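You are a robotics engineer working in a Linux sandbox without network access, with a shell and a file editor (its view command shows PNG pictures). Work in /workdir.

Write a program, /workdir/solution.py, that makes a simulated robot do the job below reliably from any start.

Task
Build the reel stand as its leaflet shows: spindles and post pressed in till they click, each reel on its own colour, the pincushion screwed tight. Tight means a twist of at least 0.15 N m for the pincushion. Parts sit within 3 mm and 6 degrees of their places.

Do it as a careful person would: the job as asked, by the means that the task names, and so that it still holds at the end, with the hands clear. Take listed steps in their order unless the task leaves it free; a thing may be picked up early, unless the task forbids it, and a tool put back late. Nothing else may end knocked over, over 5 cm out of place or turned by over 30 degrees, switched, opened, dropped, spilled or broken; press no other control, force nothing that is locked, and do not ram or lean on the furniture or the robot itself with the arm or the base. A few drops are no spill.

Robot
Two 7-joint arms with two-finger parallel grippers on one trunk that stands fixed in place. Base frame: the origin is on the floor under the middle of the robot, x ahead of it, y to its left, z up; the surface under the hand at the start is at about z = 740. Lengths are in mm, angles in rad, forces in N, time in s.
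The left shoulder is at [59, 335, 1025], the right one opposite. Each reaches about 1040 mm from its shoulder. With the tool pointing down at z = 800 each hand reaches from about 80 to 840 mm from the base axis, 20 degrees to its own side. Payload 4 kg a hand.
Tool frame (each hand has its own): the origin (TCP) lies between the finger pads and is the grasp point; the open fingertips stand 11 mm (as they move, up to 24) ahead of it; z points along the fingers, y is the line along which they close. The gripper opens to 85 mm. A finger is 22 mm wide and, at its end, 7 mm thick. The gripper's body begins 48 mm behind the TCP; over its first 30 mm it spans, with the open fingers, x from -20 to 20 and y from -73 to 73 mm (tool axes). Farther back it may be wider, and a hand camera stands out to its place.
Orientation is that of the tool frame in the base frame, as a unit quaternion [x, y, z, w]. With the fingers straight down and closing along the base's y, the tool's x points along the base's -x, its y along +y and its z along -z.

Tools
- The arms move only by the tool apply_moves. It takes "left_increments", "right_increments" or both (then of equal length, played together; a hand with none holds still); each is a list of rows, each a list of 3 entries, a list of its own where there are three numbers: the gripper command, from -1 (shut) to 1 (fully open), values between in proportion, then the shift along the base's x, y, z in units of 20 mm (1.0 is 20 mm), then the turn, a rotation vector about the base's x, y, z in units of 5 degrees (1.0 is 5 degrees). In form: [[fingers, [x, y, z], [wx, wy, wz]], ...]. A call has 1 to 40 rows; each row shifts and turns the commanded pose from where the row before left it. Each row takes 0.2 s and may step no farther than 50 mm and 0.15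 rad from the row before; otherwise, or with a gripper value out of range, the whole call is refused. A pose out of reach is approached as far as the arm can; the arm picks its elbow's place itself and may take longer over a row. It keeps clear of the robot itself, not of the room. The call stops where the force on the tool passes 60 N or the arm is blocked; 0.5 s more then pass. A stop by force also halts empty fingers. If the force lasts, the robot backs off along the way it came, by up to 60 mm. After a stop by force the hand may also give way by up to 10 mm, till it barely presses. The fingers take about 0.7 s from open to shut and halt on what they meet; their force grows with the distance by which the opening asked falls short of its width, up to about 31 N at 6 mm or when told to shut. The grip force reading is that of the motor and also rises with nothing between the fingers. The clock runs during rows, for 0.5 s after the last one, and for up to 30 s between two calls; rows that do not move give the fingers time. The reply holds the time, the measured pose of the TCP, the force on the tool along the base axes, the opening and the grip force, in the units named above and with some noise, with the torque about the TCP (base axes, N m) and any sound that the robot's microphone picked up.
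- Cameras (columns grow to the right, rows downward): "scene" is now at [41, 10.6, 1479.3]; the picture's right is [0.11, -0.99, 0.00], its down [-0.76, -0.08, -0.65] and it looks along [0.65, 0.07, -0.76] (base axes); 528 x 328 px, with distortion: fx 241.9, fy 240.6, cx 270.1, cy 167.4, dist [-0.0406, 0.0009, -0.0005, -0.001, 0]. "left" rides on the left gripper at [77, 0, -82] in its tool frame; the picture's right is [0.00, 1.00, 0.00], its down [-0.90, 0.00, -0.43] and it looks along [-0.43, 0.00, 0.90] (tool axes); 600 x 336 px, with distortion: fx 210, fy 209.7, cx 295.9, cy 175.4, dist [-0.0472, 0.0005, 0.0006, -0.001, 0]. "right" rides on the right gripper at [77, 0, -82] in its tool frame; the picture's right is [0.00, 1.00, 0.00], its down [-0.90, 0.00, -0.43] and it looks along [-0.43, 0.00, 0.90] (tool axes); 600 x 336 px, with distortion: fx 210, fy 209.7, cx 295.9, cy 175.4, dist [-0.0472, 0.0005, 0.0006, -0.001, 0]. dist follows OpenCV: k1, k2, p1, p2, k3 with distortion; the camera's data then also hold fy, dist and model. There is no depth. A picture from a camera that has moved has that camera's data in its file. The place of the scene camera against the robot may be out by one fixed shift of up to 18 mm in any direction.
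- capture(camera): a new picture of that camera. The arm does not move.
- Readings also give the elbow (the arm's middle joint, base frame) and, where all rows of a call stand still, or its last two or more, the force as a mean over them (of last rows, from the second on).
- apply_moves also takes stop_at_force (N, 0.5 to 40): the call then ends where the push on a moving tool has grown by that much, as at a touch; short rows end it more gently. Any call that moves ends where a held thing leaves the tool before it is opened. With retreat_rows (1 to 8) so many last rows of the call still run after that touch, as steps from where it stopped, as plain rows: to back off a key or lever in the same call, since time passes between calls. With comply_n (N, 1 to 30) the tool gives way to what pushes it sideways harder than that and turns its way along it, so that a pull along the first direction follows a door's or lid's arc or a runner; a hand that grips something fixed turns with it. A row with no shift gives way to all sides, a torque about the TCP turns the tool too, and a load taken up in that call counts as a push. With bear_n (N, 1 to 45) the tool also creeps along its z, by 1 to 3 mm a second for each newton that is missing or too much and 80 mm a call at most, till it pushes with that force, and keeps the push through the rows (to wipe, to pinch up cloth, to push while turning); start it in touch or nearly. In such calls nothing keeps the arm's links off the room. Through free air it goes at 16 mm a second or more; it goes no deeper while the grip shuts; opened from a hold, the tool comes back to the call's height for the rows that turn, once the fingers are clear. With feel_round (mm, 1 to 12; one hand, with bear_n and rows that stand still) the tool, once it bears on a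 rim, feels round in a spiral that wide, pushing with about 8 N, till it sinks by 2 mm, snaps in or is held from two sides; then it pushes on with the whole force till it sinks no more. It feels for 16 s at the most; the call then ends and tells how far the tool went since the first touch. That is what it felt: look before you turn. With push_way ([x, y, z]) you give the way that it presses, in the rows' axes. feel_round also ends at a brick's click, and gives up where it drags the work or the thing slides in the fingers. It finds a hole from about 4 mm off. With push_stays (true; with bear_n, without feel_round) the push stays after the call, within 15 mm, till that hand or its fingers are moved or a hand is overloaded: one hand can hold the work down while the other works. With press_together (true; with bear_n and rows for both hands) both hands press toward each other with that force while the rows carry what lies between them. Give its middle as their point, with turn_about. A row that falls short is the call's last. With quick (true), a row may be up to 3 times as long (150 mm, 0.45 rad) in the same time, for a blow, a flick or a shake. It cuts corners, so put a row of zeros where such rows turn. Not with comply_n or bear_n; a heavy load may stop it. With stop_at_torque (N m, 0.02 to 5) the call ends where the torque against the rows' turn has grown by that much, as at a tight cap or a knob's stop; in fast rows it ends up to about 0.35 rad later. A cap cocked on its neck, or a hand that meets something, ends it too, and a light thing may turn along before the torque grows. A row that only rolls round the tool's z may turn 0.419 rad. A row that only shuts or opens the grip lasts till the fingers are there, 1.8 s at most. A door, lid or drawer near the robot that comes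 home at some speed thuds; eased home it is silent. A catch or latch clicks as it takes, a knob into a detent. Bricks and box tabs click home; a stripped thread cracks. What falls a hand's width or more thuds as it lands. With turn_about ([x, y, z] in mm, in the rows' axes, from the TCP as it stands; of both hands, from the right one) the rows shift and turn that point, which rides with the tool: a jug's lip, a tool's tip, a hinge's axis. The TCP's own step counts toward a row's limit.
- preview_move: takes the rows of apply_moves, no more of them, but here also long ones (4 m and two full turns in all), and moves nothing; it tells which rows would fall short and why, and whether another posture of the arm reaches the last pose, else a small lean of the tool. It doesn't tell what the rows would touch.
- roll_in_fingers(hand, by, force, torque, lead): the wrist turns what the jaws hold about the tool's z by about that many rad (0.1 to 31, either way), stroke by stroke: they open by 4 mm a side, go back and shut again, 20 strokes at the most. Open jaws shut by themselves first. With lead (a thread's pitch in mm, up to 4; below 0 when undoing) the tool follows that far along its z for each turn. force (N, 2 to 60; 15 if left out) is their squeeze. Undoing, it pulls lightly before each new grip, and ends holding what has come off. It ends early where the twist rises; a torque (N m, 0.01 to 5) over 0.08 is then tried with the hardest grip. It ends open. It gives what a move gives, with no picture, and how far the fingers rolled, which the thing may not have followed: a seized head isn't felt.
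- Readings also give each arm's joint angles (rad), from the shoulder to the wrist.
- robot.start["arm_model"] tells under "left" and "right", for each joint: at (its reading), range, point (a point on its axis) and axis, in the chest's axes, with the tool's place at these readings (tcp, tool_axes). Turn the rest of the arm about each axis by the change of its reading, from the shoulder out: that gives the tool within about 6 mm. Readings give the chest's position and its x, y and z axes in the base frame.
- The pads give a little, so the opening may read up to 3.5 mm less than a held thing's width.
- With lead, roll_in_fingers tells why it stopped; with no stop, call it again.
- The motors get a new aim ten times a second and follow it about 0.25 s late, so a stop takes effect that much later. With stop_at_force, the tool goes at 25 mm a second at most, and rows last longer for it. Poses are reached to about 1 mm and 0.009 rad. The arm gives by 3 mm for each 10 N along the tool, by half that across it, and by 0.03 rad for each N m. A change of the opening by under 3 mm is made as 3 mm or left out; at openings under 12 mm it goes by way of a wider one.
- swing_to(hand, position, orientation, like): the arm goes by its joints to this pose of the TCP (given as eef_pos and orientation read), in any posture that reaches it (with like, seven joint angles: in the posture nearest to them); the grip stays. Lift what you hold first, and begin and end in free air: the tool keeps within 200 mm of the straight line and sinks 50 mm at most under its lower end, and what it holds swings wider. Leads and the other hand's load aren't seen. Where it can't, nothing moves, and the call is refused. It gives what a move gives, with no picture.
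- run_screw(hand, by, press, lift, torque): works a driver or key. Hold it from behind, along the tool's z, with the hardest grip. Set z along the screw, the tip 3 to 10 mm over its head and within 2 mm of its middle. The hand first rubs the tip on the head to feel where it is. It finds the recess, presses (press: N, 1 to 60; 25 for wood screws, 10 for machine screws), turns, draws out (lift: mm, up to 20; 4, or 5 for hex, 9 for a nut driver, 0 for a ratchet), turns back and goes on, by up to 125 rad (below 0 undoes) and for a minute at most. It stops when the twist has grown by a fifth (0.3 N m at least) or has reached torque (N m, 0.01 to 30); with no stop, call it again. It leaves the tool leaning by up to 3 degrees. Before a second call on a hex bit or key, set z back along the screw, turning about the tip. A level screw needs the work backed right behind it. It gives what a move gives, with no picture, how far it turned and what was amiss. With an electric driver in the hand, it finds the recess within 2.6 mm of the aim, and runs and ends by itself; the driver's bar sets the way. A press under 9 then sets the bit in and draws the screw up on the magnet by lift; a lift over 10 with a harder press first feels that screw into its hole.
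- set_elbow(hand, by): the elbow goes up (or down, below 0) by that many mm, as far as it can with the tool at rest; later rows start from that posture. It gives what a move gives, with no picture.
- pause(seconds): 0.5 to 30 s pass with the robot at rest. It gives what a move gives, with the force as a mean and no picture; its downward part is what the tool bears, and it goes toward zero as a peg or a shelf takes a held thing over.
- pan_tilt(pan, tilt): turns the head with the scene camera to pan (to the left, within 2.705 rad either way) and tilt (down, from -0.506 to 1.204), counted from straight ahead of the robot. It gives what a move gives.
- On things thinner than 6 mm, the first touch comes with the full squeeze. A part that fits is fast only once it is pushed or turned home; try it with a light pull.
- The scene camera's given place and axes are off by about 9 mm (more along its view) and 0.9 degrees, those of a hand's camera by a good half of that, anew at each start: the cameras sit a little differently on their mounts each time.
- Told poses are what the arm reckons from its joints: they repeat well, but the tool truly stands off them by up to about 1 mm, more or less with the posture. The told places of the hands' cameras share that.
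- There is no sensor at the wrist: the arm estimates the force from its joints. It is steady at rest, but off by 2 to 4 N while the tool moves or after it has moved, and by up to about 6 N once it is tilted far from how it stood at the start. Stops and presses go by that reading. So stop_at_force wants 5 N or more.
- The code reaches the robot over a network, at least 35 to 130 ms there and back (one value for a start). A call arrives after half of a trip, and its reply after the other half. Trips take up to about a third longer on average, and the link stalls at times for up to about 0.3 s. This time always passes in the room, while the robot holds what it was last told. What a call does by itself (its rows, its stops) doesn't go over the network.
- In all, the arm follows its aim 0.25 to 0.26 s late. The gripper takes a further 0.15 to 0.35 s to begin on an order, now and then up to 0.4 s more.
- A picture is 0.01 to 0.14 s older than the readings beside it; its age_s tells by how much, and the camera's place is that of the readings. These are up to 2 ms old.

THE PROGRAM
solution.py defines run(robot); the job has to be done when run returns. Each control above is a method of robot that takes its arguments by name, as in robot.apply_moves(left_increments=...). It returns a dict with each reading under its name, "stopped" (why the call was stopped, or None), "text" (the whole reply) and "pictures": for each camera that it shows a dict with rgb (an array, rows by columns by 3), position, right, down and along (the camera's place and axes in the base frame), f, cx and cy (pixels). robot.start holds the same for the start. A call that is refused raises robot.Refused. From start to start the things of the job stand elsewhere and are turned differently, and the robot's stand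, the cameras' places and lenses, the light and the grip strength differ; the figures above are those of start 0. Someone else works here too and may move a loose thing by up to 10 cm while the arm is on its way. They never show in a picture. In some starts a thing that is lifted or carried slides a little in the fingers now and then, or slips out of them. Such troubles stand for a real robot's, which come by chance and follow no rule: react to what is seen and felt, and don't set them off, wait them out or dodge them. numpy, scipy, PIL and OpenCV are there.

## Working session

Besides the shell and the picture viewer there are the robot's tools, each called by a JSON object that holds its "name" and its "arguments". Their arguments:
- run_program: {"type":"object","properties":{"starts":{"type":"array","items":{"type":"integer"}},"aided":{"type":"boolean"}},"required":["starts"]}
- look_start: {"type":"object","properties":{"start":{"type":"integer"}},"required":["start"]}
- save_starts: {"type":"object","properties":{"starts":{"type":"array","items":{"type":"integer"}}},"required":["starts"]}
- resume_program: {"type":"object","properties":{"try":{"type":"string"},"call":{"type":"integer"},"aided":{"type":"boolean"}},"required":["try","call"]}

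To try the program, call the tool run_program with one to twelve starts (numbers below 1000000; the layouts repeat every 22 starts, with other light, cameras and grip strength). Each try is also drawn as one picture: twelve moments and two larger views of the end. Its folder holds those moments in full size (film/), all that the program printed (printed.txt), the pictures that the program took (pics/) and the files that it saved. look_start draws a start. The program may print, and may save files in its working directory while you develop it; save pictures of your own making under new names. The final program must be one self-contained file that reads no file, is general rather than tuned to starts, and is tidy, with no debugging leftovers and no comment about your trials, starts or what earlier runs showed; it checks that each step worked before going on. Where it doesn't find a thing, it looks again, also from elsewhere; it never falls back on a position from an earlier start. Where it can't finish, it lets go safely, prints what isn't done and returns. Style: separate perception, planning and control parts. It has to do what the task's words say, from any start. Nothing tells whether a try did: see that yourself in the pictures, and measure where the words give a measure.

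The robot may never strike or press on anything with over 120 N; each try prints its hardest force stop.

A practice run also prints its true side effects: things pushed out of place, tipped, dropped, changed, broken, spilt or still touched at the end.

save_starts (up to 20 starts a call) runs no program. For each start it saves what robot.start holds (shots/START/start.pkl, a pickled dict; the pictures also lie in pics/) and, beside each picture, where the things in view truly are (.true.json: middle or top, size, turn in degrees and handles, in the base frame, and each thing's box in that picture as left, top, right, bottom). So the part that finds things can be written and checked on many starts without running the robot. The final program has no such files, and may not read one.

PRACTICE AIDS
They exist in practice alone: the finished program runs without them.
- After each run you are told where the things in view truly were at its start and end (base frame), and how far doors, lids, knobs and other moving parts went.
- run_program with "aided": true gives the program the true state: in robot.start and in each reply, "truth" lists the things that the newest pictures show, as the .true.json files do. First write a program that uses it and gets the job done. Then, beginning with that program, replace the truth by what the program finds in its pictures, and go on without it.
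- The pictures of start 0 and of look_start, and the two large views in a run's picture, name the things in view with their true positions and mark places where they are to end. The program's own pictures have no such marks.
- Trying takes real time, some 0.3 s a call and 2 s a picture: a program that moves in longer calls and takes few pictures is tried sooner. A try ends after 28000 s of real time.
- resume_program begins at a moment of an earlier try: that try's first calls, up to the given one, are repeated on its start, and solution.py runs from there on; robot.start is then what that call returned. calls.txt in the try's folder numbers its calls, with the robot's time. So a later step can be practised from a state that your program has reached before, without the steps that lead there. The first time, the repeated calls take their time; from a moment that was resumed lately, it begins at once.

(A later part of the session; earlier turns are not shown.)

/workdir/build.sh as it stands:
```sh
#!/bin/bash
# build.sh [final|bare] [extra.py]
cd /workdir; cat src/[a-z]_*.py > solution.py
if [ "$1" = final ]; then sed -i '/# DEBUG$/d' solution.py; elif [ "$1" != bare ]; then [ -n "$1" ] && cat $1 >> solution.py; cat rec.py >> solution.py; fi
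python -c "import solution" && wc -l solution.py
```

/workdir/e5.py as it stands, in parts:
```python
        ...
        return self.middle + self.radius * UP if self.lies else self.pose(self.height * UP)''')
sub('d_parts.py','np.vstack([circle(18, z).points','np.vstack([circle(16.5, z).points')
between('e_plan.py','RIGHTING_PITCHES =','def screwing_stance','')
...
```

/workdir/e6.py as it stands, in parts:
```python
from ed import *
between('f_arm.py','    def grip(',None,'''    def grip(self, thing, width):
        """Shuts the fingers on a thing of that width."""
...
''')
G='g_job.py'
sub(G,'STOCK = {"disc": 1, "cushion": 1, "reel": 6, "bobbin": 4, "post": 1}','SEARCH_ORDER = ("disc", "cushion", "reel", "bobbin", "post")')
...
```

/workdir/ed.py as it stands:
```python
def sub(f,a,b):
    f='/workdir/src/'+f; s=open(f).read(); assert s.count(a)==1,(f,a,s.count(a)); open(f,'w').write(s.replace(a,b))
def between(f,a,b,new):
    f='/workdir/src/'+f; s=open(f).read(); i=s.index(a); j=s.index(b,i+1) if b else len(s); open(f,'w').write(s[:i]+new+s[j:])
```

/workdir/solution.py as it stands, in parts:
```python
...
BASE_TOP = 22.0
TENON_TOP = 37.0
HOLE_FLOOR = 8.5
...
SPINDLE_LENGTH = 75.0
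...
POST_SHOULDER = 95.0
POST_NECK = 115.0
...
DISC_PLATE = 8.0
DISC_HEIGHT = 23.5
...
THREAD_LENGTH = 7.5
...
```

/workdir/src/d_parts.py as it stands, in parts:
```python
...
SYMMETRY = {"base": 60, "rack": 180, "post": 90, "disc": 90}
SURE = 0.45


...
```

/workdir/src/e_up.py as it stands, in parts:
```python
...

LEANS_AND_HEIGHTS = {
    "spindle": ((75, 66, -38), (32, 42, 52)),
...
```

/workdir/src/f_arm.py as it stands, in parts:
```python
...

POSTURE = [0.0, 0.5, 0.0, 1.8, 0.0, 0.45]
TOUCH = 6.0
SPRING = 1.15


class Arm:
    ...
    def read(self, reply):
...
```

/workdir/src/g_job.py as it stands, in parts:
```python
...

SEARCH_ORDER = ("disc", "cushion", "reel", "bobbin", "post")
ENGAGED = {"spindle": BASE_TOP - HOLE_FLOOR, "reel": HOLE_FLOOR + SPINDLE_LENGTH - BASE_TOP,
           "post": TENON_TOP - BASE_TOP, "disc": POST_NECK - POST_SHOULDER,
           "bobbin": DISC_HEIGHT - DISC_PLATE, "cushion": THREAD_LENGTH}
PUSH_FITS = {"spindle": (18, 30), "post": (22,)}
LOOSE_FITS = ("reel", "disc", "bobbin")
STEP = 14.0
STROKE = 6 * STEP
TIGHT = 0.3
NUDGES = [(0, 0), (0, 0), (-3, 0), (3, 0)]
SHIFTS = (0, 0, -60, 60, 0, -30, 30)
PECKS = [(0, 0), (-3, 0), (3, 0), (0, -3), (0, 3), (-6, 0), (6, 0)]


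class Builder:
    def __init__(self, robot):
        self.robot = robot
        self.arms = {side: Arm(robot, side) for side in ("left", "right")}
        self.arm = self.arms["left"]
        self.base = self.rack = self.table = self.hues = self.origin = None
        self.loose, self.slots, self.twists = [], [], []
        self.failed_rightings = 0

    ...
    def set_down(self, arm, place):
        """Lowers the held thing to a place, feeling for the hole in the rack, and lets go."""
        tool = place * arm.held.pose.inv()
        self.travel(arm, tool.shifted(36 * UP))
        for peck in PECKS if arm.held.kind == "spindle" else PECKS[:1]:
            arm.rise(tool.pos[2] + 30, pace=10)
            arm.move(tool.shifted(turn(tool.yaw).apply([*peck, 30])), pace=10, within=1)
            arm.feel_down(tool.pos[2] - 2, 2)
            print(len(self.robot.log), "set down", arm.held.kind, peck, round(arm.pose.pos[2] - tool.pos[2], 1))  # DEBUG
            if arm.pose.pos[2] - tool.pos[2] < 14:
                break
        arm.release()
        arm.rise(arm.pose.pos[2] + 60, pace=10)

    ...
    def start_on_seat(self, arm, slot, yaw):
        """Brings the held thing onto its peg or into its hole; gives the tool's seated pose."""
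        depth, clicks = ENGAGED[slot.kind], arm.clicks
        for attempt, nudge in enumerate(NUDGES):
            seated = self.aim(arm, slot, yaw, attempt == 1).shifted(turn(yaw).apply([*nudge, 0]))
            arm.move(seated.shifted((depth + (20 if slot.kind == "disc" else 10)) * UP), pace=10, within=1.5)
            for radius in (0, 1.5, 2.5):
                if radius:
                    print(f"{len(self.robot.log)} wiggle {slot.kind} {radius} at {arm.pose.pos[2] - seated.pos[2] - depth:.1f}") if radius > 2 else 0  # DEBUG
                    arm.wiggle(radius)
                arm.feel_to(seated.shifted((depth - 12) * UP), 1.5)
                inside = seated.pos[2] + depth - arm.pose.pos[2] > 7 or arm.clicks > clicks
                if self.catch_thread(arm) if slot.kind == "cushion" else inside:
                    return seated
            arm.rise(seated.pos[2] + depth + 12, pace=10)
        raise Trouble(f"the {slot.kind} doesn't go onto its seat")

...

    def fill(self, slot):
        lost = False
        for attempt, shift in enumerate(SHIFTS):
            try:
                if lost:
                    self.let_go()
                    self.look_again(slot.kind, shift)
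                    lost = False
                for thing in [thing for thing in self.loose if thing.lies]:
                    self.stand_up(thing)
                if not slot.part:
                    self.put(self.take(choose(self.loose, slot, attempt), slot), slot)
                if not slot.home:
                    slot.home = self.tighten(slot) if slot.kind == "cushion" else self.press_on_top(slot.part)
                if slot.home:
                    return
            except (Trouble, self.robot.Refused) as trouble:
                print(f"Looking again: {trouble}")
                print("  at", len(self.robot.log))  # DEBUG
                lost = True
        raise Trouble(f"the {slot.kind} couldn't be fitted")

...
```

```bash
cd /workdir && python - <<'E'
from ed import *
between('g_job.py','SEARCH_ORDER = ','class Builder:','''SEARCH_ORDER = ("disc", "cushion", "reel", "bobbin", "post")
# How far a part goes down from where it meets its peg or hole.
ENGAGED = {"spindle": BASE_TOP - HOLE_FLOOR, "reel": HOLE_FLOOR + SPINDLE_LENGTH - BASE_TOP,
           "post": TENON_TOP - BASE_TOP, "disc": POST_NECK - POST_SHOULDER,
           "bobbin": DISC_HEIGHT - DISC_PLATE, "cushion": THREAD_LENGTH}
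# The forces (N) with which a push fit is pressed while it is still in the fingers.
PUSH_FITS = {"spindle": (18, 30), "post": (22,)}
LOOSE_FITS = ("reel", "disc", "bobbin")
# The cushion is turned in strokes of several steps, till the twist has grown by TIGHT (N m).
STEP = 14.0
STROKE = 6 * STEP
TIGHT = 0.3
# Offsets for one attempt after another: at a seat, at a hole of the rack, and of the views of the table.
SEAT_OFFSETS = [(0, 0), (0, 0), (-3, 0), (3, 0)]
RACK_OFFSETS = [(0, 0), (-3, 0), (3, 0), (0, -3), (0, 3), (-6, 0), (6, 0)]
VIEW_SHIFTS = (0, 0, -60, 60, 0, -30, 30)


''')
sub('g_job.py','''for peck in PECKS if arm.held.kind == "spindle" else PECKS[:1]:''','''for offset in RACK_OFFSETS if arm.held.kind == "spindle" else RACK_OFFSETS[:1]:''')
sub('g_job.py','apply([*peck, 30])','apply([*offset, 30])')
sub('g_job.py','arm.held.kind, peck, round','arm.held.kind, offset, round')
sub('g_job.py','for attempt, nudge in enumerate(NUDGES):','for attempt, offset in enumerate(SEAT_OFFSETS):')
sub('g_job.py','apply([*nudge, 0])','apply([*offset, 0])')
sub('g_job.py','enumerate(SHIFTS)','enumerate(VIEW_SHIFTS)')
sub('e_up.py','LEANS_AND_HEIGHTS = {','''# How the hand may lean from a lying thing's axis, and how far from its foot the pads may begin.
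LEANS_AND_HEIGHTS = {''')
sub('f_arm.py','''POSTURE = [0.0, 0.5, 0.0, 1.8, 0.0, 0.45]
TOUCH = 6.0
SPRING = 1.15
''','''POSTURE = [0.0, 0.5, 0.0, 1.8, 0.0, 0.45]  # the first six joints (rad) with the elbow up
TOUCH = 6.0  # the least push (N) that tells a touch
SPRING = 1.15  # the push (N) for each mm that the tool is sent past a touch
''')
sub('d_parts.py','SURE = 0.45\n','SURE = 0.45  # the share of an outline that has to be met\n')
sub('g_job.py','''    def fill(self, slot):
''','''    def fill(self, slot):
        """Fits the part for one slot; after any trouble it frees the hand, looks round and tries anew."""
''')
E
./build.sh final; awk 'length>118' solution.py | wc -l; grep -n "DBG\|DEBUG\|robot.log" solution.py; python - <<'E'
import ast,re
src=open('/workdir/solution.py').read()
t=ast.parse(src)
names=set()
for n in ast.walk(t):
    if isinstance(n,(ast.FunctionDef,ast.ClassDef)): names.add(n.name)
for n in t.body:
    if isinstance(n,ast.Assign):
        for x in n.targets:
            if isinstance(x,ast.Name): names.add(x.id)
    if isinstance(n,(ast.Import,ast.ImportFrom)):
        for a in n.names: names.add(a.asname or a.name)
for n in sorted(names):
    if len(re.findall(r'\b'+n+r'\b',src))<2: print('unused',n)
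E
./build.sh
```

```text
1968 solution.py
0
unused __call__
unused __mul__
unused run
2007 solution.py
```

{"name": "run_program", "arguments": {"starts": [23,24,25,26,27,28,29,30,31,32]}}

```text
start 23: the program ran to its end; ended at 1034 s after 716 calls; force stops 0; side effects: none; picture: runs/035_start23/film.png
truly, at the start (base frame, mm): reel stand base middle [700.0, 0.0, 758.0], turned -90.0 degrees; red cotton reel middle [659.0, 289.0, 763.0], turned 42.0 degrees; orange cotton reel middle [757.0, 171.0, 763.0], turned 98.0 degrees; yellow cotton reel middle [572.0, 290.0, 763.0], turned -67.0 degrees; green cotton reel middle [556.0, 76.0, 763.0], turned -171.0 degrees; blue cotton reel middle [727.0, 267.0, 763.0], turned -147.0 degrees; purple cotton reel middle [589.0, 212.0, 763.0], turned -155.0 degrees; bobbin disc middle [618.0, -287.0, 752.0], turned 83.0 degrees; bobbin middle [692.0, -382.0, 746.0], turned 41.0 degrees; bobbin middle [659.0, -168.0, 746.0], turned 75.0 degrees; bobbin middle [763.0, -205.0, 746.0], turned -56.0 degrees; bobbin middle [552.0, -134.0, 746.0], turned 122.0 degrees; spindle middle [595.0, 391.0, 783.0], turned -88.0 degrees; spindle middle [635.0, 392.0, 783.0], turned -88.0 degrees; spindle middle [675.0, 393.0, 783.0], turned -88.0 degrees; spindle middle [715.0, 394.0, 783.0], turned -88.0 degrees
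truly, at the end (base frame, mm): reel stand base middle [702.0, -1.0, 758.0], turned -90.0 degrees; red cotton reel middle [635.0, 38.0, 785.0], turned 27.0 degrees; orange cotton reel middle [703.0, 77.0, 785.0], turned 89.0 degrees; yellow cotton reel middle [770.0, 37.0, 785.0], turned -86.0 degrees; green cotton reel middle [770.0, -41.0, 785.0], turned 148.0 degrees; blue cotton reel middle [702.0, -79.0, 785.0], turned -175.0 degrees; purple cotton reel middle [634.0, -39.0, 785.0], turned -174.0 degrees; bobbin disc middle [702.0, -2.0, 869.0], turned 90.0 degrees; bobbin middle [702.0, 36.0, 871.0], turned 116.0 degrees; bobbin middle [702.0, -39.0, 871.0], turned 124.0 degrees; bobbin middle [664.0, -2.0, 871.0], turned -38.0 degrees; bobbin middle [740.0, -1.0, 871.0], turned 116.0 degrees; spindle middle [769.0, -41.0, 786.0], turned -123.0 degrees; spindle middle [770.0, 37.0, 786.0], turned -135.0 degrees; spindle middle [701.0, -79.0, 786.0], turned -130.0 degrees; spindle middle [702.0, 77.0, 786.0], turned -114.0 degrees
56 spindle 0.93 [-2.1  0.5 -8.9]
58 gauged -0.4
60 spindle 0.96 [-1.9  0.7 -8.9]
75 pressed on spindle True
126 spindle 0.93 [-2.1  0.6 -9.9]
128 gauged -0.4
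Looking again: the reel isn't where it was
  at 160
315 pressed on post True
713 tight 2156.0 [-0.09  0.03  0.01  0.57  0.54] 0.12

start 24: the program ran to its end; ended at 937 s after 682 calls; force stops 0; side effects: none; picture: runs/035_start24/film.png
truly, at the start (base frame, mm): reel stand base middle [704.0, -73.0, 758.0], turned 94.0 degrees; red cotton reel middle [755.0, 160.0, 763.0], turned -174.0 degrees; orange cotton reel middle [586.0, 85.0, 763.0], turned -59.0 degrees; yellow cotton reel middle [686.0, 125.0, 763.0], turned -143.0 degrees; green cotton reel middle [549.0, -13.0, 763.0], turned 75.0 degrees; blue cotton reel middle [582.0, 163.0, 763.0], turned -117.0 degrees; purple cotton reel middle [793.0, 78.0, 763.0], turned 3.0 degrees; bobbin disc middle [592.0, -278.0, 752.0], turned -97.0 degrees; bobbin middle [562.0, -388.0, 746.0], turned 145.0 degrees; bobbin middle [736.0, -247.0, 746.0], turned -102.0 degrees; bobbin middle [787.0, -391.0, 746.0], turned 44.0 degrees; bobbin middle [808.0, -266.0, 746.0], turned -175.0 degrees; spindle middle [557.0, 278.0, 783.0], turned -97.0 degrees; spindle middle [596.0, 272.0, 783.0], turned -97.0 degrees; spindle middle [636.0, 267.0, 783.0], turned -97.0 degrees; spindle middle [676.0, 262.0, 783.0], turned -97.0 degrees
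truly, at the end (base frame, mm): reel stand base middle [706.0, -72.0, 758.0], turned 95.0 degrees; red cotton reel middle [777.0, -105.0, 785.0], turned 167.0 degrees; orange cotton reel middle [714.0, -150.0, 785.0], turned -70.0 degrees; yellow cotton reel middle [643.0, -117.0, 785.0], turned -162.0 degrees; green cotton reel middle [636.0, -39.0, 785.0], turned 71.0 degrees; blue cotton reel middle [700.0, 6.0, 785.0], turned -126.0 degrees; purple cotton reel middle [770.0, -28.0, 785.0], turned -5.0 degrees; bobbin disc middle [706.0, -72.0, 869.0], turned -85.0 degrees; bobbin middle [744.0, -68.0, 871.0], turned 172.0 degrees; bobbin middle [710.0, -109.0, 871.0], turned -40.0 degrees; bobbin middle [704.0, -34.0, 871.0], turned 124.0 degrees; bobbin middle [669.0, -75.0, 871.0], turned -157.0 degrees; spindle middle [777.0, -105.0, 786.0], turned -122.0 degrees; spindle middle [770.0, -27.0, 786.0], turned -117.0 degrees; spindle middle [713.0, -150.0, 786.0], turned -128.0 degrees; spindle middle [699.0, 6.0, 786.0], turned -118.0 degrees
678 tight 2156.0 [-0.08  0.03  0.09  0.45  0.33] 0.18

start 25: the program ran to its end; ended at 795 s after 376 calls; force stops 0; side effects: rs spindle on the floor; picture: runs/035_start25/film.png
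truly, at the start (base frame, mm): reel stand base middle [706.0, -1.0, 758.0], turned -87.0 degrees; red cotton reel middle [556.0, 93.0, 763.0], turned -137.0 degrees; orange cotton reel middle [544.0, 12.0, 763.0], turned -141.0 degrees; yellow cotton reel middle [660.0, 419.0, 763.0], turned -44.0 degrees; green cotton reel middle [650.0, 185.0, 763.0], turned 5.0 degrees; blue cotton reel middle [727.0, 175.0, 763.0], turned -78.0 degrees; purple cotton reel middle [647.0, 267.0, 763.0], turned -144.0 degrees; bobbin disc middle [603.0, -255.0, 752.0], turned -83.0 degrees; bobbin middle [699.0, -309.0, 746.0], turned 120.0 degrees; bobbin middle [730.0, -169.0, 746.0], turned 3.0 degrees; bobbin middle [549.0, -150.0, 746.0], turned 83.0 degrees; bobbin middle [761.0, -261.0, 746.0], turned -100.0 degrees; spindle middle [590.0, 352.0, 783.0], turned -92.0 degrees; spindle middle [630.0, 350.0, 783.0], turned -92.0 degrees; spindle middle [670.0, 349.0, 783.0], turned -92.0 degrees; spindle middle [710.0, 347.0, 783.0], turned -92.0 degrees
truly, at the end (base frame, mm): reel stand base middle [706.0, -2.0, 758.0], turned -87.0 degrees; red cotton reel middle [556.0, 93.0, 763.0], turned -137.0 degrees; orange cotton reel middle [544.0, 12.0, 763.0], turned -141.0 degrees; yellow cotton reel middle [660.0, 419.0, 763.0], turned -44.0 degrees; green cotton reel middle [650.0, 185.0, 763.0], turned 5.0 degrees; blue cotton reel middle [727.0, 175.0, 763.0], turned -78.0 degrees; purple cotton reel middle [647.0, 267.0, 763.0], turned -144.0 degrees; bobbin disc middle [603.0, -255.0, 752.0], turned -83.0 degrees; bobbin middle [699.0, -309.0, 746.0], turned 120.0 degrees; bobbin middle [730.0, -169.0, 746.0], turned 3.0 degrees; bobbin middle [549.0, -150.0,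 746.0], turned 83.0 degrees; bobbin middle [761.0, -261.0, 746.0], turned -100.0 degrees; spindle middle [776.0, -38.0, 786.0], turned -122.0 degrees; spindle middle [772.0, 40.0, 786.0], turned -117.0 degrees; spindle middle [710.0, -80.0, 786.0], turned -126.0 degrees; spindle middle [703.0, 76.0, 786.0], turned -116.0 degrees
Looking again: the spindle has left the fingers
  at 74
101 inspect spindle [ 646. -100.  744.] 0.9
lead -0.13 -0.88
101 right spindle [ 646. -100.  744.] right 0.1 lean -15 8 to [591. 353. 746.] 0
118 set down spindle (0, 0) 7.5
Looking again: the spindle isn't where it was
  at 151
Looking again: the spindle isn't where it was
  at 195
Looking again: the spindle isn't where it was
  at 236
Looking again: the spindle isn't where it was
  at 259
Looking again: the spindle isn't where it was
  at 281
Looking again: the spindle isn't where it was
  at 305
Looking again: the spindle isn't where it was
  at 326
Looking again: the spindle isn't where it was
  at 350
Looking again: the spindle isn't where it was
  at 374
Stopped: the spindle couldn't be fitted. Not done: 1 x spindle, 6 x reel, 1 x post, 1 x disc, 4 x bobbin, 1 x cushion

start 26: the program ran to its end; ended at 977 s after 690 calls; force stops 0; side effects: none; picture: runs/035_start26/film.png
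truly, at the start (base frame, mm): reel stand base middle [728.0, -97.0, 758.0], turned -90.0 degrees; red cotton reel middle [558.0, 4.0, 763.0], turned -119.0 degrees; orange cotton reel middle [574.0, 67.0, 763.0], turned 3.0 degrees; yellow cotton reel middle [634.0, 68.0, 763.0], turned 64.0 degrees; green cotton reel middle [745.0, 118.0, 763.0], turned -32.0 degrees; blue cotton reel middle [775.0, 181.0, 763.0], turned 94.0 degrees; purple cotton reel middle [554.0, -71.0, 763.0], turned -54.0 degrees; bobbin disc middle [681.0, -303.0, 752.0], turned -173.0 degrees; bobbin middle [581.0, -274.0, 746.0], turned -113.0 degrees; bobbin middle [585.0, -449.0, 746.0], turned -4.0 degrees; bobbin middle [535.0, -261.0, 746.0], turned -54.0 degrees; bobbin middle [815.0, -397.0, 746.0], turned 151.0 degrees; spindle middle [585.0, 264.0, 783.0], turned -81.0 degrees; spindle middle [624.0, 271.0, 783.0], turned -81.0 degrees; spindle middle [663.0, 277.0, 783.0], turned -81.0 degrees; spindle middle [703.0, 284.0, 783.0], turned -81.0 degrees
truly, at the end (base frame, mm): reel stand base middle [729.0, -97.0, 758.0], turned -90.0 degrees; red cotton reel middle [661.0, -59.0, 785.0], turned -118.0 degrees; orange cotton reel middle [728.0, -20.0, 785.0], turned 2.0 degrees; yellow cotton reel middle [796.0, -58.0, 785.0], turned 50.0 degrees; green cotton reel middle [797.0, -136.0, 785.0], turned -51.0 degrees; blue cotton reel middle [729.0, -175.0, 785.0], turned 69.0 degrees; purple cotton reel middle [661.0, -137.0, 785.0], turned -62.0 degrees; bobbin disc middle [729.0, -97.0, 869.0], turned -179.0 degrees; bobbin middle [730.0, -135.0, 871.0], turned -78.0 degrees; bobbin middle [728.0, -59.0, 871.0], turned 83.0 degrees; bobbin middle [766.0, -97.0, 871.0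], turned -44.0 degrees; bobbin middle [691.0, -98.0, 871.0], turned 178.0 degrees; spindle middle [796.0, -136.0, 786.0], turned -107.0 degrees; spindle middle [796.0, -58.0, 786.0], turned -103.0 degrees; spindle middle [729.0, -175.0, 786.0], turned -112.0 degrees; spindle middle [728.0, -19.0, 786.0], turned -104.0 degrees
166 reel 0.89 [-1.5  0.3 -2.3]
355 bobbin 0.46 [-0.7  0.3 -0.1]
686 tight 2156.0 [-0.07 -0.06  0.    0.19  0.49] 0.15

start 27: the program ran to its end; ended at 990 s after 704 calls; force stops 0; side effects: none; picture: runs/035_start27/film.png
truly, at the start (base frame, mm): reel stand base middle [719.0, 14.0, 758.0], turned -83.0 degrees; red cotton reel middle [799.0, 191.0, 763.0], turned -80.0 degrees; orange cotton reel middle [601.0, 186.0, 763.0], turned 78.0 degrees; yellow cotton reel middle [672.0, 413.0, 763.0], turned -45.0 degrees; green cotton reel middle [555.0, -25.0, 763.0], turned -15.0 degrees; blue cotton reel middle [600.0, 411.0, 763.0], turned 20.0 degrees; purple cotton reel middle [716.0, 247.0, 763.0], turned 149.0 degrees; bobbin disc middle [660.0, -200.0, 752.0], turned -117.0 degrees; bobbin middle [645.0, -305.0, 746.0], turned 32.0 degrees; bobbin middle [549.0, -332.0, 746.0], turned 81.0 degrees; bobbin middle [663.0, -355.0, 746.0], turned 103.0 degrees; bobbin middle [712.0, -314.0, 746.0], turned -144.0 degrees; spindle middle [595.0, 350.0, 783.0], turned -90.0 degrees; spindle middle [635.0, 350.0, 783.0], turned -90.0 degrees; spindle middle [675.0, 350.0, 783.0], turned -90.0 degrees; spindle middle [715.0, 350.0, 783.0], turned -90.0 degrees
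truly, at the end (base frame, mm): reel stand base middle [720.0, 14.0, 758.0], turned -84.0 degrees; red cotton reel middle [648.0, 45.0, 785.0], turned -96.0 degrees; orange cotton reel middle [711.0, 91.0, 785.0], turned 73.0 degrees; yellow cotton reel middle [782.0, 61.0, 785.0], turned -94.0 degrees; green cotton reel middle [791.0, -18.0, 785.0], turned -22.0 degrees; blue cotton reel middle [729.0, -64.0, 785.0], turned -48.0 degrees; purple cotton reel middle [657.0, -33.0, 785.0], turned 127.0 degrees; bobbin disc middle [720.0, 14.0, 869.0], turned -83.0 degrees; bobbin middle [725.0, -23.0, 871.0], turned 94.0 degrees; bobbin middle [757.0, 18.0, 871.0], turned 106.0 degrees; bobbin middle [716.0, 52.0, 871.0], turned -175.0 degrees; bobbin middle [683.0, 9.0, 871.0], turned -117.0 degrees; spindle middle [791.0, -17.0, 786.0], turned -118.0 degrees; spindle middle [782.0, 60.0, 786.0], turned -113.0 degrees; spindle middle [728.0, -64.0, 786.0], turned -122.0 degrees; spindle middle [711.0, 91.0, 786.0], turned -113.0 degrees
278 pressed on post True
Looking again: the disc isn't where it was
  at 282
700 tight 2156.0 [ 0.16 -0.31  0.05  0.45  0.38] 0.18

start 28: the program ran to its end; ended at 1072 s after 741 calls; force stops 0; side effects: none; picture: runs/035_start28/film.png
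truly, at the start (base frame, mm): reel stand base middle [691.0, 108.0, 758.0], turned -13.0 degrees; red cotton reel middle [639.0, 367.0, 763.0], turned -62.0 degrees; orange cotton reel middle [542.0, 371.0, 763.0], turned -167.0 degrees; yellow cotton reel middle [795.0, 497.0, 763.0], turned -87.0 degrees; green cotton reel middle [640.0, 281.0, 763.0], turned -96.0 degrees; blue cotton reel middle [759.0, 304.0, 763.0], turned -61.0 degrees; purple cotton reel middle [762.0, 379.0, 763.0], turned -89.0 degrees; bobbin disc middle [609.0, -108.0, 752.0], turned -94.0 degrees; bobbin middle [618.0, -225.0, 746.0], turned 140.0 degrees; bobbin middle [814.0, -231.0, 746.0], turned -29.0 degrees; bobbin middle [554.0, -260.0, 746.0], turned 149.0 degrees; bobbin middle [805.0, -75.0, 746.0], turned -175.0 degrees; spindle middle [590.0, 442.0, 783.0], turned -92.0 degrees; spindle middle [630.0, 441.0, 783.0], turned -92.0 degrees; spindle middle [670.0, 440.0, 783.0], turned -92.0 degrees; spindle middle [710.0, 439.0, 783.0], turned -92.0 degrees
truly, at the end (base frame, mm): reel stand base middle [693.0, 109.0, 758.0], turned -12.0 degrees; red cotton reel middle [642.0, 50.0, 785.0], turned -90.0 degrees; orange cotton reel middle [617.0, 124.0, 785.0], turned 168.0 degrees; yellow cotton reel middle [669.0, 182.0, 785.0], turned -134.0 degrees; green cotton reel middle [746.0, 167.0, 785.0], turned -103.0 degrees; blue cotton reel middle [770.0, 92.0, 785.0], turned 93.0 degrees; purple cotton reel middle [718.0, 35.0, 785.0], turned -55.0 degrees; bobbin disc middle [693.0, 109.0, 869.0], turned -100.0 degrees; bobbin middle [701.0, 146.0, 871.0], turned -172.0 degrees; bobbin middle [656.0, 116.0, 871.0], turned -19.0 degrees; bobbin middle [730.0, 102.0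, 871.0], turned 154.0 degrees; bobbin middle [687.0, 72.0, 871.0], turned -142.0 degrees; spindle middle [770.0, 93.0, 786.0], turned -124.0 degrees; spindle middle [745.0, 167.0, 786.0], turned -116.0 degrees; spindle middle [718.0, 35.0, 786.0], turned -125.0 degrees; spindle middle [669.0, 183.0, 786.0], turned -115.0 degrees
38 spindle 0.83 [-3.   0.9 -8.9]
40 gauged -11.1
43 spindle 0.83 [-2.7  0.2  0. ]
Looking again: the reel has left the fingers
  at 154
181 inspect reel [755. 336. 758.] 0.69
181 right reel [755. 336. 758.] left 2.1 lean -24 36 to [565.  -2. 740.] 0
202 set down reel (0, 0) 1.5
737 tight 2156.0 [-0.06  0.03  0.14  0.23  0.43] 0.2

start 29: the program ran to its end; ended at 976 s after 698 calls; force stops 0; side effects: none; picture: runs/035_start29/film.png
truly, at the start (base frame, mm): reel stand base middle [704.0, -12.0, 758.0], turned -91.0 degrees; red cotton reel middle [646.0, 138.0, 763.0], turned -85.0 degrees; orange cotton reel middle [799.0, 275.0, 763.0], turned -157.0 degrees; yellow cotton reel middle [563.0, 125.0, 763.0], turned 89.0 degrees; green cotton reel middle [658.0, 281.0, 763.0], turned 21.0 degrees; blue cotton reel middle [626.0, 208.0, 763.0], turned 10.0 degrees; purple cotton reel middle [777.0, 179.0, 763.0], turned 37.0 degrees; bobbin disc middle [606.0, -230.0, 752.0], turned -114.0 degrees; bobbin middle [814.0, -370.0, 746.0], turned -97.0 degrees; bobbin middle [564.0, 43.0, 746.0], turned -126.0 degrees; bobbin middle [729.0, -309.0, 746.0], turned -153.0 degrees; bobbin middle [643.0, -391.0, 746.0], turned 46.0 degrees; spindle middle [572.0, 368.0, 783.0], turned -91.0 degrees; spindle middle [612.0, 368.0, 783.0], turned -91.0 degrees; spindle middle [652.0, 367.0, 783.0], turned -91.0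 degrees; spindle middle [692.0, 367.0, 783.0], turned -91.0 degrees
truly, at the end (base frame, mm): reel stand base middle [705.0, -13.0, 758.0], turned -91.0 degrees; red cotton reel middle [638.0, 26.0, 785.0], turned -96.0 degrees; orange cotton reel middle [706.0, 64.0, 785.0], turned -176.0 degrees; yellow cotton reel middle [773.0, 24.0, 785.0], turned 84.0 degrees; green cotton reel middle [772.0, -53.0, 785.0], turned -3.0 degrees; blue cotton reel middle [704.0, -91.0, 785.0], turned -12.0 degrees; purple cotton reel middle [637.0, -52.0, 785.0], turned 15.0 degrees; bobbin disc middle [705.0, -13.0, 869.0], turned -89.0 degrees; bobbin middle [667.0, -14.0, 871.0], turned -66.0 degrees; bobbin middle [742.0, -13.0, 871.0], turned -112.0 degrees; bobbin middle [705.0, -51.0, 871.0], turned -90.0 degrees; bobbin middle [704.0, 24.0, 871.0], turned 121.0 degrees; spindle middle [773.0, 25.0, 786.0], turned -119.0 degrees; spindle middle [772.0, -53.0, 786.0], turned -123.0 degrees; spindle middle [704.0, -91.0, 786.0], turned -127.0 degrees; spindle middle [638.0, 26.0, 786.0], turned -123.0 degrees
Looking again: the reel isn't where it was
  at 138
694 tight 2170.0 [-0.01 -0.11  0.17  0.32  0.78] 0.14

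start 30: the program ran to its end; ended at 925 s after 672 calls; force stops 0; side effects: none; picture: runs/035_start30/film.png
truly, at the start (base frame, mm): reel stand base middle [704.0, -10.0, 758.0], turned -83.0 degrees; red cotton reel middle [528.0, 105.0, 763.0], turned -54.0 degrees; orange cotton reel middle [593.0, 294.0, 763.0], turned -80.0 degrees; yellow cotton reel middle [719.0, 284.0, 763.0], turned -8.0 degrees; green cotton reel middle [728.0, 205.0, 763.0], turned -140.0 degrees; blue cotton reel middle [657.0, 244.0, 763.0], turned 23.0 degrees; purple cotton reel middle [802.0, 236.0, 763.0], turned 100.0 degrees; bobbin disc middle [611.0, -207.0, 752.0], turned -173.0 degrees; bobbin middle [725.0, -169.0, 746.0], turned -61.0 degrees; bobbin middle [762.0, -349.0, 746.0], turned 177.0 degrees; bobbin middle [605.0, -320.0, 746.0], turned -165.0 degrees; bobbin middle [680.0, -332.0, 746.0], turned 16.0 degrees; spindle middle [605.0, 356.0, 783.0], turned -90.0 degrees; spindle middle [645.0, 356.0, 783.0], turned -90.0 degrees; spindle middle [685.0, 356.0, 783.0], turned -90.0 degrees; spindle middle [725.0, 356.0, 783.0], turned -90.0 degrees
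truly, at the end (base frame, mm): reel stand base middle [704.0, -7.0, 758.0], turned -84.0 degrees; red cotton reel middle [633.0, 25.0, 785.0], turned -56.0 degrees; orange cotton reel middle [697.0, 70.0, 785.0], turned -120.0 degrees; yellow cotton reel middle [767.0, 38.0, 785.0], turned -28.0 degrees; green cotton reel middle [775.0, -39.0, 785.0], turned -157.0 degrees; blue cotton reel middle [712.0, -84.0, 785.0], turned -2.0 degrees; purple cotton reel middle [640.0, -53.0, 785.0], turned 73.0 degrees; bobbin disc middle [704.0, -7.0, 869.0], turned -173.0 degrees; bobbin middle [700.0, 30.0, 871.0], turned 6.0 degrees; bobbin middle [667.0, -11.0, 871.0], turned -153.0 degrees; bobbin middle [741.0, -2.0, 871.0], turned -141.0 degrees; bobbin middle [708.0, -44.0, 871.0], turned 80.0 degrees; spindle middle [775.0, -39.0, 786.0], turned -126.0 degrees; spindle middle [767.0, 38.0, 786.0], turned -118.0 degrees; spindle middle [711.0, -85.0, 786.0], turned -127.0 degrees; spindle middle [696.0, 71.0, 786.0], turned -116.0 degrees
668 tight 2170.0 [ 0.03 -0.02  0.34  0.23  0.38] 0.14

start 31: the program ran to its end; ended at 948 s after 672 calls; force stops 0; side effects: none; picture: runs/035_start31/film.png
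truly, at the start (base frame, mm): reel stand base middle [694.0, 39.0, 758.0], turned 175.0 degrees; red cotton reel middle [610.0, 202.0, 763.0], turned -173.0 degrees; orange cotton reel middle [570.0, 411.0, 763.0], turned -29.0 degrees; yellow cotton reel middle [608.0, 268.0, 763.0], turned -124.0 degrees; green cotton reel middle [732.0, 434.0, 763.0], turned -151.0 degrees; blue cotton reel middle [660.0, 408.0, 763.0], turned -169.0 degrees; purple cotton reel middle [740.0, 241.0, 763.0], turned -19.0 degrees; bobbin disc middle [597.0, -234.0, 752.0], turned -165.0 degrees; bobbin middle [517.0, -18.0, 746.0], turned 59.0 degrees; bobbin middle [702.0, -286.0, 746.0], turned 104.0 degrees; bobbin middle [648.0, -134.0, 746.0], turned -100.0 degrees; bobbin middle [718.0, -351.0, 746.0], turned 80.0 degrees; spindle middle [604.0, 340.0, 783.0], turned -91.0 degrees; spindle middle [644.0, 339.0, 783.0], turned -91.0 degrees; spindle middle [684.0, 338.0, 783.0], turned -91.0 degrees; spindle middle [724.0, 337.0, 783.0], turned -91.0 degrees
truly, at the end (base frame, mm): reel stand base middle [694.0, 40.0, 758.0], turned 176.0 degrees; red cotton reel middle [738.0, 105.0, 785.0], turned 174.0 degrees; orange cotton reel middle [771.0, 34.0, 785.0], turned -61.0 degrees; yellow cotton reel middle [729.0, -30.0, 785.0], turned -146.0 degrees; green cotton reel middle [650.0, -24.0, 785.0], turned 168.0 degrees; blue cotton reel middle [617.0, 45.0, 785.0], turned 157.0 degrees; purple cotton reel middle [660.0, 110.0, 785.0], turned -34.0 degrees; bobbin disc middle [694.0, 40.0, 869.0], turned 174.0 degrees; bobbin middle [732.0, 37.0, 871.0], turned 71.0 degrees; bobbin middle [690.0, 2.0, 871.0], turned 168.0 degrees; bobbin middle [698.0, 78.0, 871.0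], turned -58.0 degrees; bobbin middle [657.0, 44.0, 871.0], turned 103.0 degrees; spindle middle [772.0, 35.0, 786.0], turned -114.0 degrees; spindle middle [738.0, 105.0, 786.0], turned -112.0 degrees; spindle middle [728.0, -30.0, 786.0], turned -121.0 degrees; spindle middle [650.0, -24.0, 786.0], turned -123.0 degrees
669 tight 2156.0 [0.15 0.27 0.06 0.34 0.5 ] 0.15

start 32: the program ran to its end; ended at 958 s after 677 calls; force stops 0; side effects: none; picture: runs/035_start32/film.png
truly, at the start (base frame, mm): reel stand base middle [638.0, -46.0, 758.0], turned -86.0 degrees; red cotton reel middle [568.0, 412.0, 763.0], turned -68.0 degrees; orange cotton reel middle [539.0, 296.0, 763.0], turned -13.0 degrees; yellow cotton reel middle [778.0, 262.0, 763.0], turned -109.0 degrees; green cotton reel middle [709.0, 124.0, 763.0], turned -78.0 degrees; blue cotton reel middle [592.0, 117.0, 763.0], turned 175.0 degrees; purple cotton reel middle [776.0, 112.0, 763.0], turned -101.0 degrees; bobbin disc middle [622.0, -287.0, 752.0], turned 178.0 degrees; bobbin middle [777.0, -396.0, 746.0], turned 56.0 degrees; bobbin middle [716.0, -353.0, 746.0], turned 151.0 degrees; bobbin middle [639.0, -370.0, 746.0], turned 59.0 degrees; bobbin middle [710.0, -249.0, 746.0], turned -97.0 degrees; spindle middle [601.0, 346.0, 783.0], turned -91.0 degrees; spindle middle [641.0, 345.0, 783.0], turned -91.0 degrees; spindle middle [681.0, 344.0, 783.0], turned -91.0 degrees; spindle middle [721.0, 343.0, 783.0], turned -91.0 degrees
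truly, at the end (base frame, mm): reel stand base middle [639.0, -45.0, 758.0], turned -86.0 degrees; red cotton reel middle [569.0, -12.0, 785.0], turned -112.0 degrees; orange cotton reel middle [635.0, 32.0, 785.0], turned 32.0 degrees; yellow cotton reel middle [704.0, -3.0, 785.0], turned -132.0 degrees; green cotton reel middle [709.0, -80.0, 785.0], turned -92.0 degrees; blue cotton reel middle [644.0, -124.0, 785.0], turned 158.0 degrees; purple cotton reel middle [574.0, -89.0, 785.0], turned -122.0 degrees; bobbin disc middle [640.0, -45.0, 869.0], turned -176.0 degrees; bobbin middle [602.0, -49.0, 871.0], turned 88.0 degrees; bobbin middle [637.0, -8.0, 871.0], turned -129.0 degrees; bobbin middle [677.0, -42.0, 871.0], turned 88.0 degrees; bobbin middle [643.0, -83.0, 871.0], turned -43.0 degrees; spindle middle [709.0, -80.0, 786.0], turned -126.0 degrees; spindle middle [704.0, -2.0, 786.0], turned -120.0 degrees; spindle middle [645.0, -123.0, 786.0], turned -131.0 degrees; spindle middle [634.0, 32.0, 786.0], turned -120.0 degrees
high reel 9.5
305 bobbin 0.84 [-2.3  0.5 -2.3]
345 bobbin 0.40 [-0.2  0.7 -0.1]
674 tight 2156.0 [ 0.14 -0.21  0.09  0.49  0.16] 0.28
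```

```bash
cd /workdir; ls runs/035_start25; python lg.py 035_start25 60 160 | cut -c1-190
```

```text
calls.txt
film
film.png
log.pkl
pics
printed.txt
solution.py
60 t111 l 9 [18] p770.7,40.8,800.1 y-22 F0.1,0.9,2.0 w7.9 STOP snap put>insert>feel_down>feel_to
61 t112 l 1  p770.7,40.8,799.9 y-22 F0.5,0.5,1.2 w26.3   put>release>set_opening
62 t114 l 6  p770.1,40.0,884.5 y-22 F0.9,-1.4,-0.9 w26.3   put>rise>move
63 capture left put>sits>look
64 t117 l 9  p668.7,350.4,864.7 y1 F1.7,-1.2,0.9 w26.3   take>seize>travel>move
65 t118 l 1  p669.6,349.0,860.9 y1 F0.2,0.1,0.9 w26.3   take>seize>travel>move
66 capture left take>seize>confirm>look
67 t119 l 1  p668.2,349.7,862.5 y2 F-0.3,0.0,0.2 w26.3   take>seize>move
68 t122 l 13 [6.0] p669.2,349.5,798.3 y2 F-0.2,-1.4,1.1 w26.3   take>seize>feel_to
69 capture left take>seize>confirm>look
70 t124 l 1  p669.2,349.3,798.3 y2 F-0.1,-1.8,1.1 w7.9   take>seize>grip>set_opening
71 t125 l 3  p669.5,349.7,824.7 y2 F-0.4,-0.5,-1.2 w7.9   take>rise>move
72 t126 l 3  p669.3,349.6,898.2 y2 F0.2,-0.9,-1.1 w7.9   put>insert>start_on_seat>aim>travel>rise>move
73 t129 l 11  p694.8,-69.8,897.5 y-32 F0.6,-0.3,0.5 w0.0 STOP  put>insert>start_on_seat>aim>travel>move
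74 t130 l 1  p694.8,-70.0,897.3 y-32 F0.1,-0.1,0.7 w25.9   let_go>release>set_opening
75 t131 l 2  p694.2,-69.6,940.1 y-32 F0.8,0.7,-0.3 w25.9   look_again>sweep_views>rise>move
76 t134 l 11  p609.3,349.8,985.5 y-0 F0.0,-1.2,1.0 w85.3   look_again>sweep_views>look_from>travel>move
77 capture left look_again>sweep_views>look_from>look
78 t135 l 3  p711.0,319.2,985.0 y0 F-1.8,-0.2,0.7 w85.3   look_again>sweep_views>look_from>travel>move
79 t136 l 1  p710.2,320.5,984.7 y-0 F0.7,-1.4,1.3 w85.3   look_again>sweep_views>look_from>travel>move
80 capture left look_again>sweep_views>look_from>look
81 t138 l 5  p639.6,160.0,985.0 y-15 F0.7,0.4,0.8 w85.3   look_again>sweep_views>look_from>travel>move
82 capture left look_again>sweep_views>look_from>look
83 t140 l 8  p539.6,440.8,990.0 y0 F-0.5,-1.1,-0.7 w85.3   look_again>use>park>travel>move
84 t142 r 3  p609.4,-350.5,986.2 y-0 F1.0,-1.9,0.3 w85.3   look_again>sweep_views>look_from>travel>move
85 t142 r 1  p610.2,-350.5,983.8 y0 F2.0,-2.4,-0.8 w85.3   look_again>sweep_views>look_from>travel>move
86 capture right look_again>sweep_views>look_from>look
87 t144 r 3  p710.2,-319.7,985.1 y-0 F2.5,-3.9,0.7 w85.3   look_again>sweep_views>look_from>travel>move
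88 capture right look_again>sweep_views>look_from>look
89 t146 r 5  p639.6,-160.2,986.7 y15 F2.4,-0.9,0.9 w85.3   look_again>sweep_views>look_from>travel>move
90 t147 r 1  p640.2,-159.0,984.3 y15 F3.0,-1.9,1.9 w85.3   look_again>sweep_views>look_from>travel>move
91 capture right look_again>sweep_views>look_from>look
92 t176 r 3  p595.4,-92.1,911.6 y-8 F2.6,-1.4,1.5 w85.3   stand_up>inspect>look_from>travel>move
93 t177 r 4  p595.4,-92.8,828.3 y-8 F1.2,-1.9,3.4 w85.3   stand_up>inspect>look_from>travel>move
94 capture right stand_up>inspect>look_from>look
95 t179 r 4  p597.8,-116.3,829.1 y22 F1.6,-0.1,1.9 w85.3   stand_up>inspect>look_from>travel>move
96 t179 r 1  p598.4,-116.7,819.5 y22 F1.7,0.5,3.7 w85.3   stand_up>inspect>look_from>travel>move
97 capture right stand_up>inspect>look_from>look
98 t181 r 4  p613.0,-137.4,818.8 y52 F1.9,-1.4,0.9 w85.3   stand_up>inspect>look_from>travel>move
99 t182 r 1  p612.6,-136.1,818.9 y52 F0.9,0.2,-0.7 w85.3   stand_up>inspect>look_from>travel>move
100 capture right stand_up>inspect>look_from>look
101 t184 r 4  p612.6,-135.6,911.8 y52 F0.5,0.0,1.3 w19.4   stand_up>seize>travel>travel>rise>move
102 t186 r 4  p561.8,-233.0,1004.2 y52 F0.8,-0.6,-0.6 w19.4   stand_up>seize>travel>travel>move
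103 t193 r swing_to  p516.2,-263.4,986.1 y-116 F1.0,-0.6,-0.7 w19.4   stand_up>seize>travel>swing
104 t195 r 6  p637.2,-118.5,910.6 y-116 F1.9,-1.7,1.4 w19.4   stand_up>seize>travel>move
105 t196 r 5  p636.5,-119.9,797.2 y-116 F2.5,0.4,2.3 w19.4   stand_up>seize>travel>move
106 capture right stand_up>seize>confirm>look
107 t197 r 1  p634.3,-121.0,796.9 y-118 F0.1,0.8,0.8 w19.4   stand_up>seize>move
108 t199 r 7 [6.0] p634.2,-121.7,766.5 y-118 F0.4,-0.4,0.5 w19.4   stand_up>seize>feel_to
109 t200 r 1  p634.1,-121.6,766.6 y-117 F-0.7,-0.1,2.3 w7.6   stand_up>seize>grip>set_opening
110 t202 r 3  p633.9,-121.5,793.2 y-117 F2.3,1.5,1.9 w7.6   stand_up>rise>move
111 t203 r 5  p634.1,-121.4,915.6 y-118 F0.4,-0.7,1.6 w7.6   stand_up>set_down>travel>travel>rise>move
112 t206 r 5  p516.8,-264.8,985.3 y-118 F1.1,-1.1,1.6 w7.6   stand_up>set_down>travel>travel>move
113 t219 r swing_to  p734.4,-173.7,1205.0 y32 F1.1,-0.4,0.2 w7.6   stand_up>set_down>travel>swing
114 t223 r 15  p573.1,339.1,951.2 y32 F2.6,-1.8,2.0 w7.6   stand_up>set_down>travel>move
115 t225 r 5  p571.2,341.6,841.0 y32 F1.5,-1.1,0.6 w7.6   stand_up>set_down>travel>move
116 t226 r 1  p571.5,340.7,834.9 y33 F3.6,-1.2,2.4 w7.6   stand_up>set_down>move
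117 t230 r 17 [6.0] p570.1,340.8,812.3 y33 F-0.7,-2.3,1.0 w7.6 STOP  stand_up>set_down>feel_down>feel_to
118 t231 r 1  p571.8,340.8,812.8 y33 F1.7,-2.2,1.6 w20.5  thud stand_up>set_down>release>set_opening
119 t232 r 6  p571.8,340.4,872.5 y33 F2.5,-1.4,1.7 w20.5  thud stand_up>set_down>rise>move
120 t234 r 1  p572.0,340.6,902.5 y34 F1.6,-3.0,2.7 w20.5   take>use>park>travel>travel>rise>move
121 t238 r 16  p733.2,-174.7,1205.3 y33 F1.3,-1.4,1.9 w20.5   take>use>park>travel>travel>move
122 t239 r 1  p734.4,-174.8,1203.9 y33 F1.7,-1.7,1.9 w20.5   take>use>park>travel>travel>move
123 t243 r swing_to  p561.5,-335.3,986.3 y0 F1.5,-0.9,2.1 w20.5   take>use>park>travel>swing
124 t245 r 3  p539.9,-439.7,990.3 y-0 F1.2,-0.7,0.6 w20.5   take>use>park>travel>move
125 t246 l 6  p709.5,347.1,862.8 y1 F-0.7,0.0,1.0 w25.6   take>seize>travel>move
126 t247 l 1  p708.1,347.3,862.1 y1 F-0.2,0.2,-0.3 w25.6   take>seize>travel>move
127 capture left take>seize>confirm>look
128 t248 l 1  p709.5,348.7,861.1 y1 F-0.6,-1.1,0.1 w25.6   take>seize>move
129 t251 l 13 [6.0] p709.4,347.0,799.0 y1 F-1.2,-1.4,2.4 w25.6   take>seize>feel_to
130 capture left take>seize>confirm>look
131 t252 l 1  p709.3,347.1,799.1 y1 F-1.1,-0.9,2.6 w7.9   take>seize>grip>set_opening
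132 t254 l 3  p709.5,346.9,825.5 y1 F-0.2,-0.3,0.2 w7.9   take>rise>move
133 t255 l 3  p708.8,347.5,899.7 y1 F0.0,-1.5,-0.1 w7.9   put>insert>start_on_seat>aim>travel>rise>move
134 t258 l 11  p695.9,-69.5,899.4 y-32 F0.8,-0.5,1.6 w7.9   put>insert>start_on_seat>aim>travel>move
135 t259 l 3  p693.4,-69.9,845.4 y-32 F0.2,0.5,0.7 w7.9   put>insert>start_on_seat>aim>travel>move
136 capture left put>insert>start_on_seat>aim>look
137 t260 l 3  p707.5,-77.5,823.3 y-32 F1.1,-1.0,1.1 w7.9   put>insert>start_on_seat>move
138 t263 l 15 [6.0] p707.4,-78.2,812.4 y-32 F-0.6,-0.2,1.3 w7.9 STOP  put>insert>start_on_seat>feel_to
139 t268 l 16  p707.5,-78.0,808.4 y-33 F0.6,0.1,0.0 w7.9   put>insert>start_on_seat>wiggle
140 t270 l 5 [6.0] p707.5,-78.1,802.4 y-32 F0.4,-1.3,0.7 w7.9   put>insert>start_on_seat>feel_to
141 t272 l 9 [18] p707.8,-78.5,801.1 y-32 F-0.9,-0.6,1.5 w7.9 STOP snap put>insert>feel_down>feel_to
142 t273 l 1  p707.7,-78.4,801.0 y-32 F-0.4,-0.8,1.8 w26.3   put>release>set_opening
143 t275 l 6  p707.0,-77.6,883.6 y-32 F0.1,0.3,0.4 w26.3   put>rise>move
144 capture left put>sits>look
145 t279 l 12  p589.6,353.3,865.5 y2 F0.3,-1.2,-0.6 w26.3   take>seize>travel>move
146 t280 l 1  p589.3,352.2,861.8 y2 F0.1,0.4,1.0 w26.3   take>seize>travel>move
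147 capture left take>seize>confirm>look
148 t280 l 1  p591.1,352.2,861.3 y2 F0.6,-2.0,0.3 w26.3   take>seize>move
149 t284 l 13 [6.0] p590.8,352.9,798.7 y2 F0.4,-0.4,2.0 w26.3   take>seize>feel_to
150 capture left take>seize>confirm>look
151 t286 l 5  p591.2,353.0,940.9 y2 F1.2,-0.1,-1.2 w26.3   look_again>sweep_views>rise>move
152 t287 l 2  p609.1,349.9,985.4 y-0 F-1.0,-0.1,1.3 w85.3   look_again>sweep_views>look_from>travel>move
153 capture left look_again>sweep_views>look_from>look
154 t288 l 3  p710.7,319.8,984.5 y-0 F-0.6,-0.4,1.3 w85.3   look_again>sweep_views>look_from>travel>move
155 capture left look_again>sweep_views>look_from>look
156 t290 l 5  p639.8,160.1,984.6 y-15 F-0.5,-0.9,0.5 w85.3   look_again>sweep_views>look_from>travel>move
157 capture left look_again>sweep_views>look_from>look
158 t292 l 8  p540.2,440.0,991.1 y-0 F0.4,0.0,-0.4 w85.3   look_again>use>park>travel>move
159 t293 l 1  p540.0,439.9,990.0 y-0 F-0.4,-1.3,1.4 w85.3   look_again>use>park>travel>move
```

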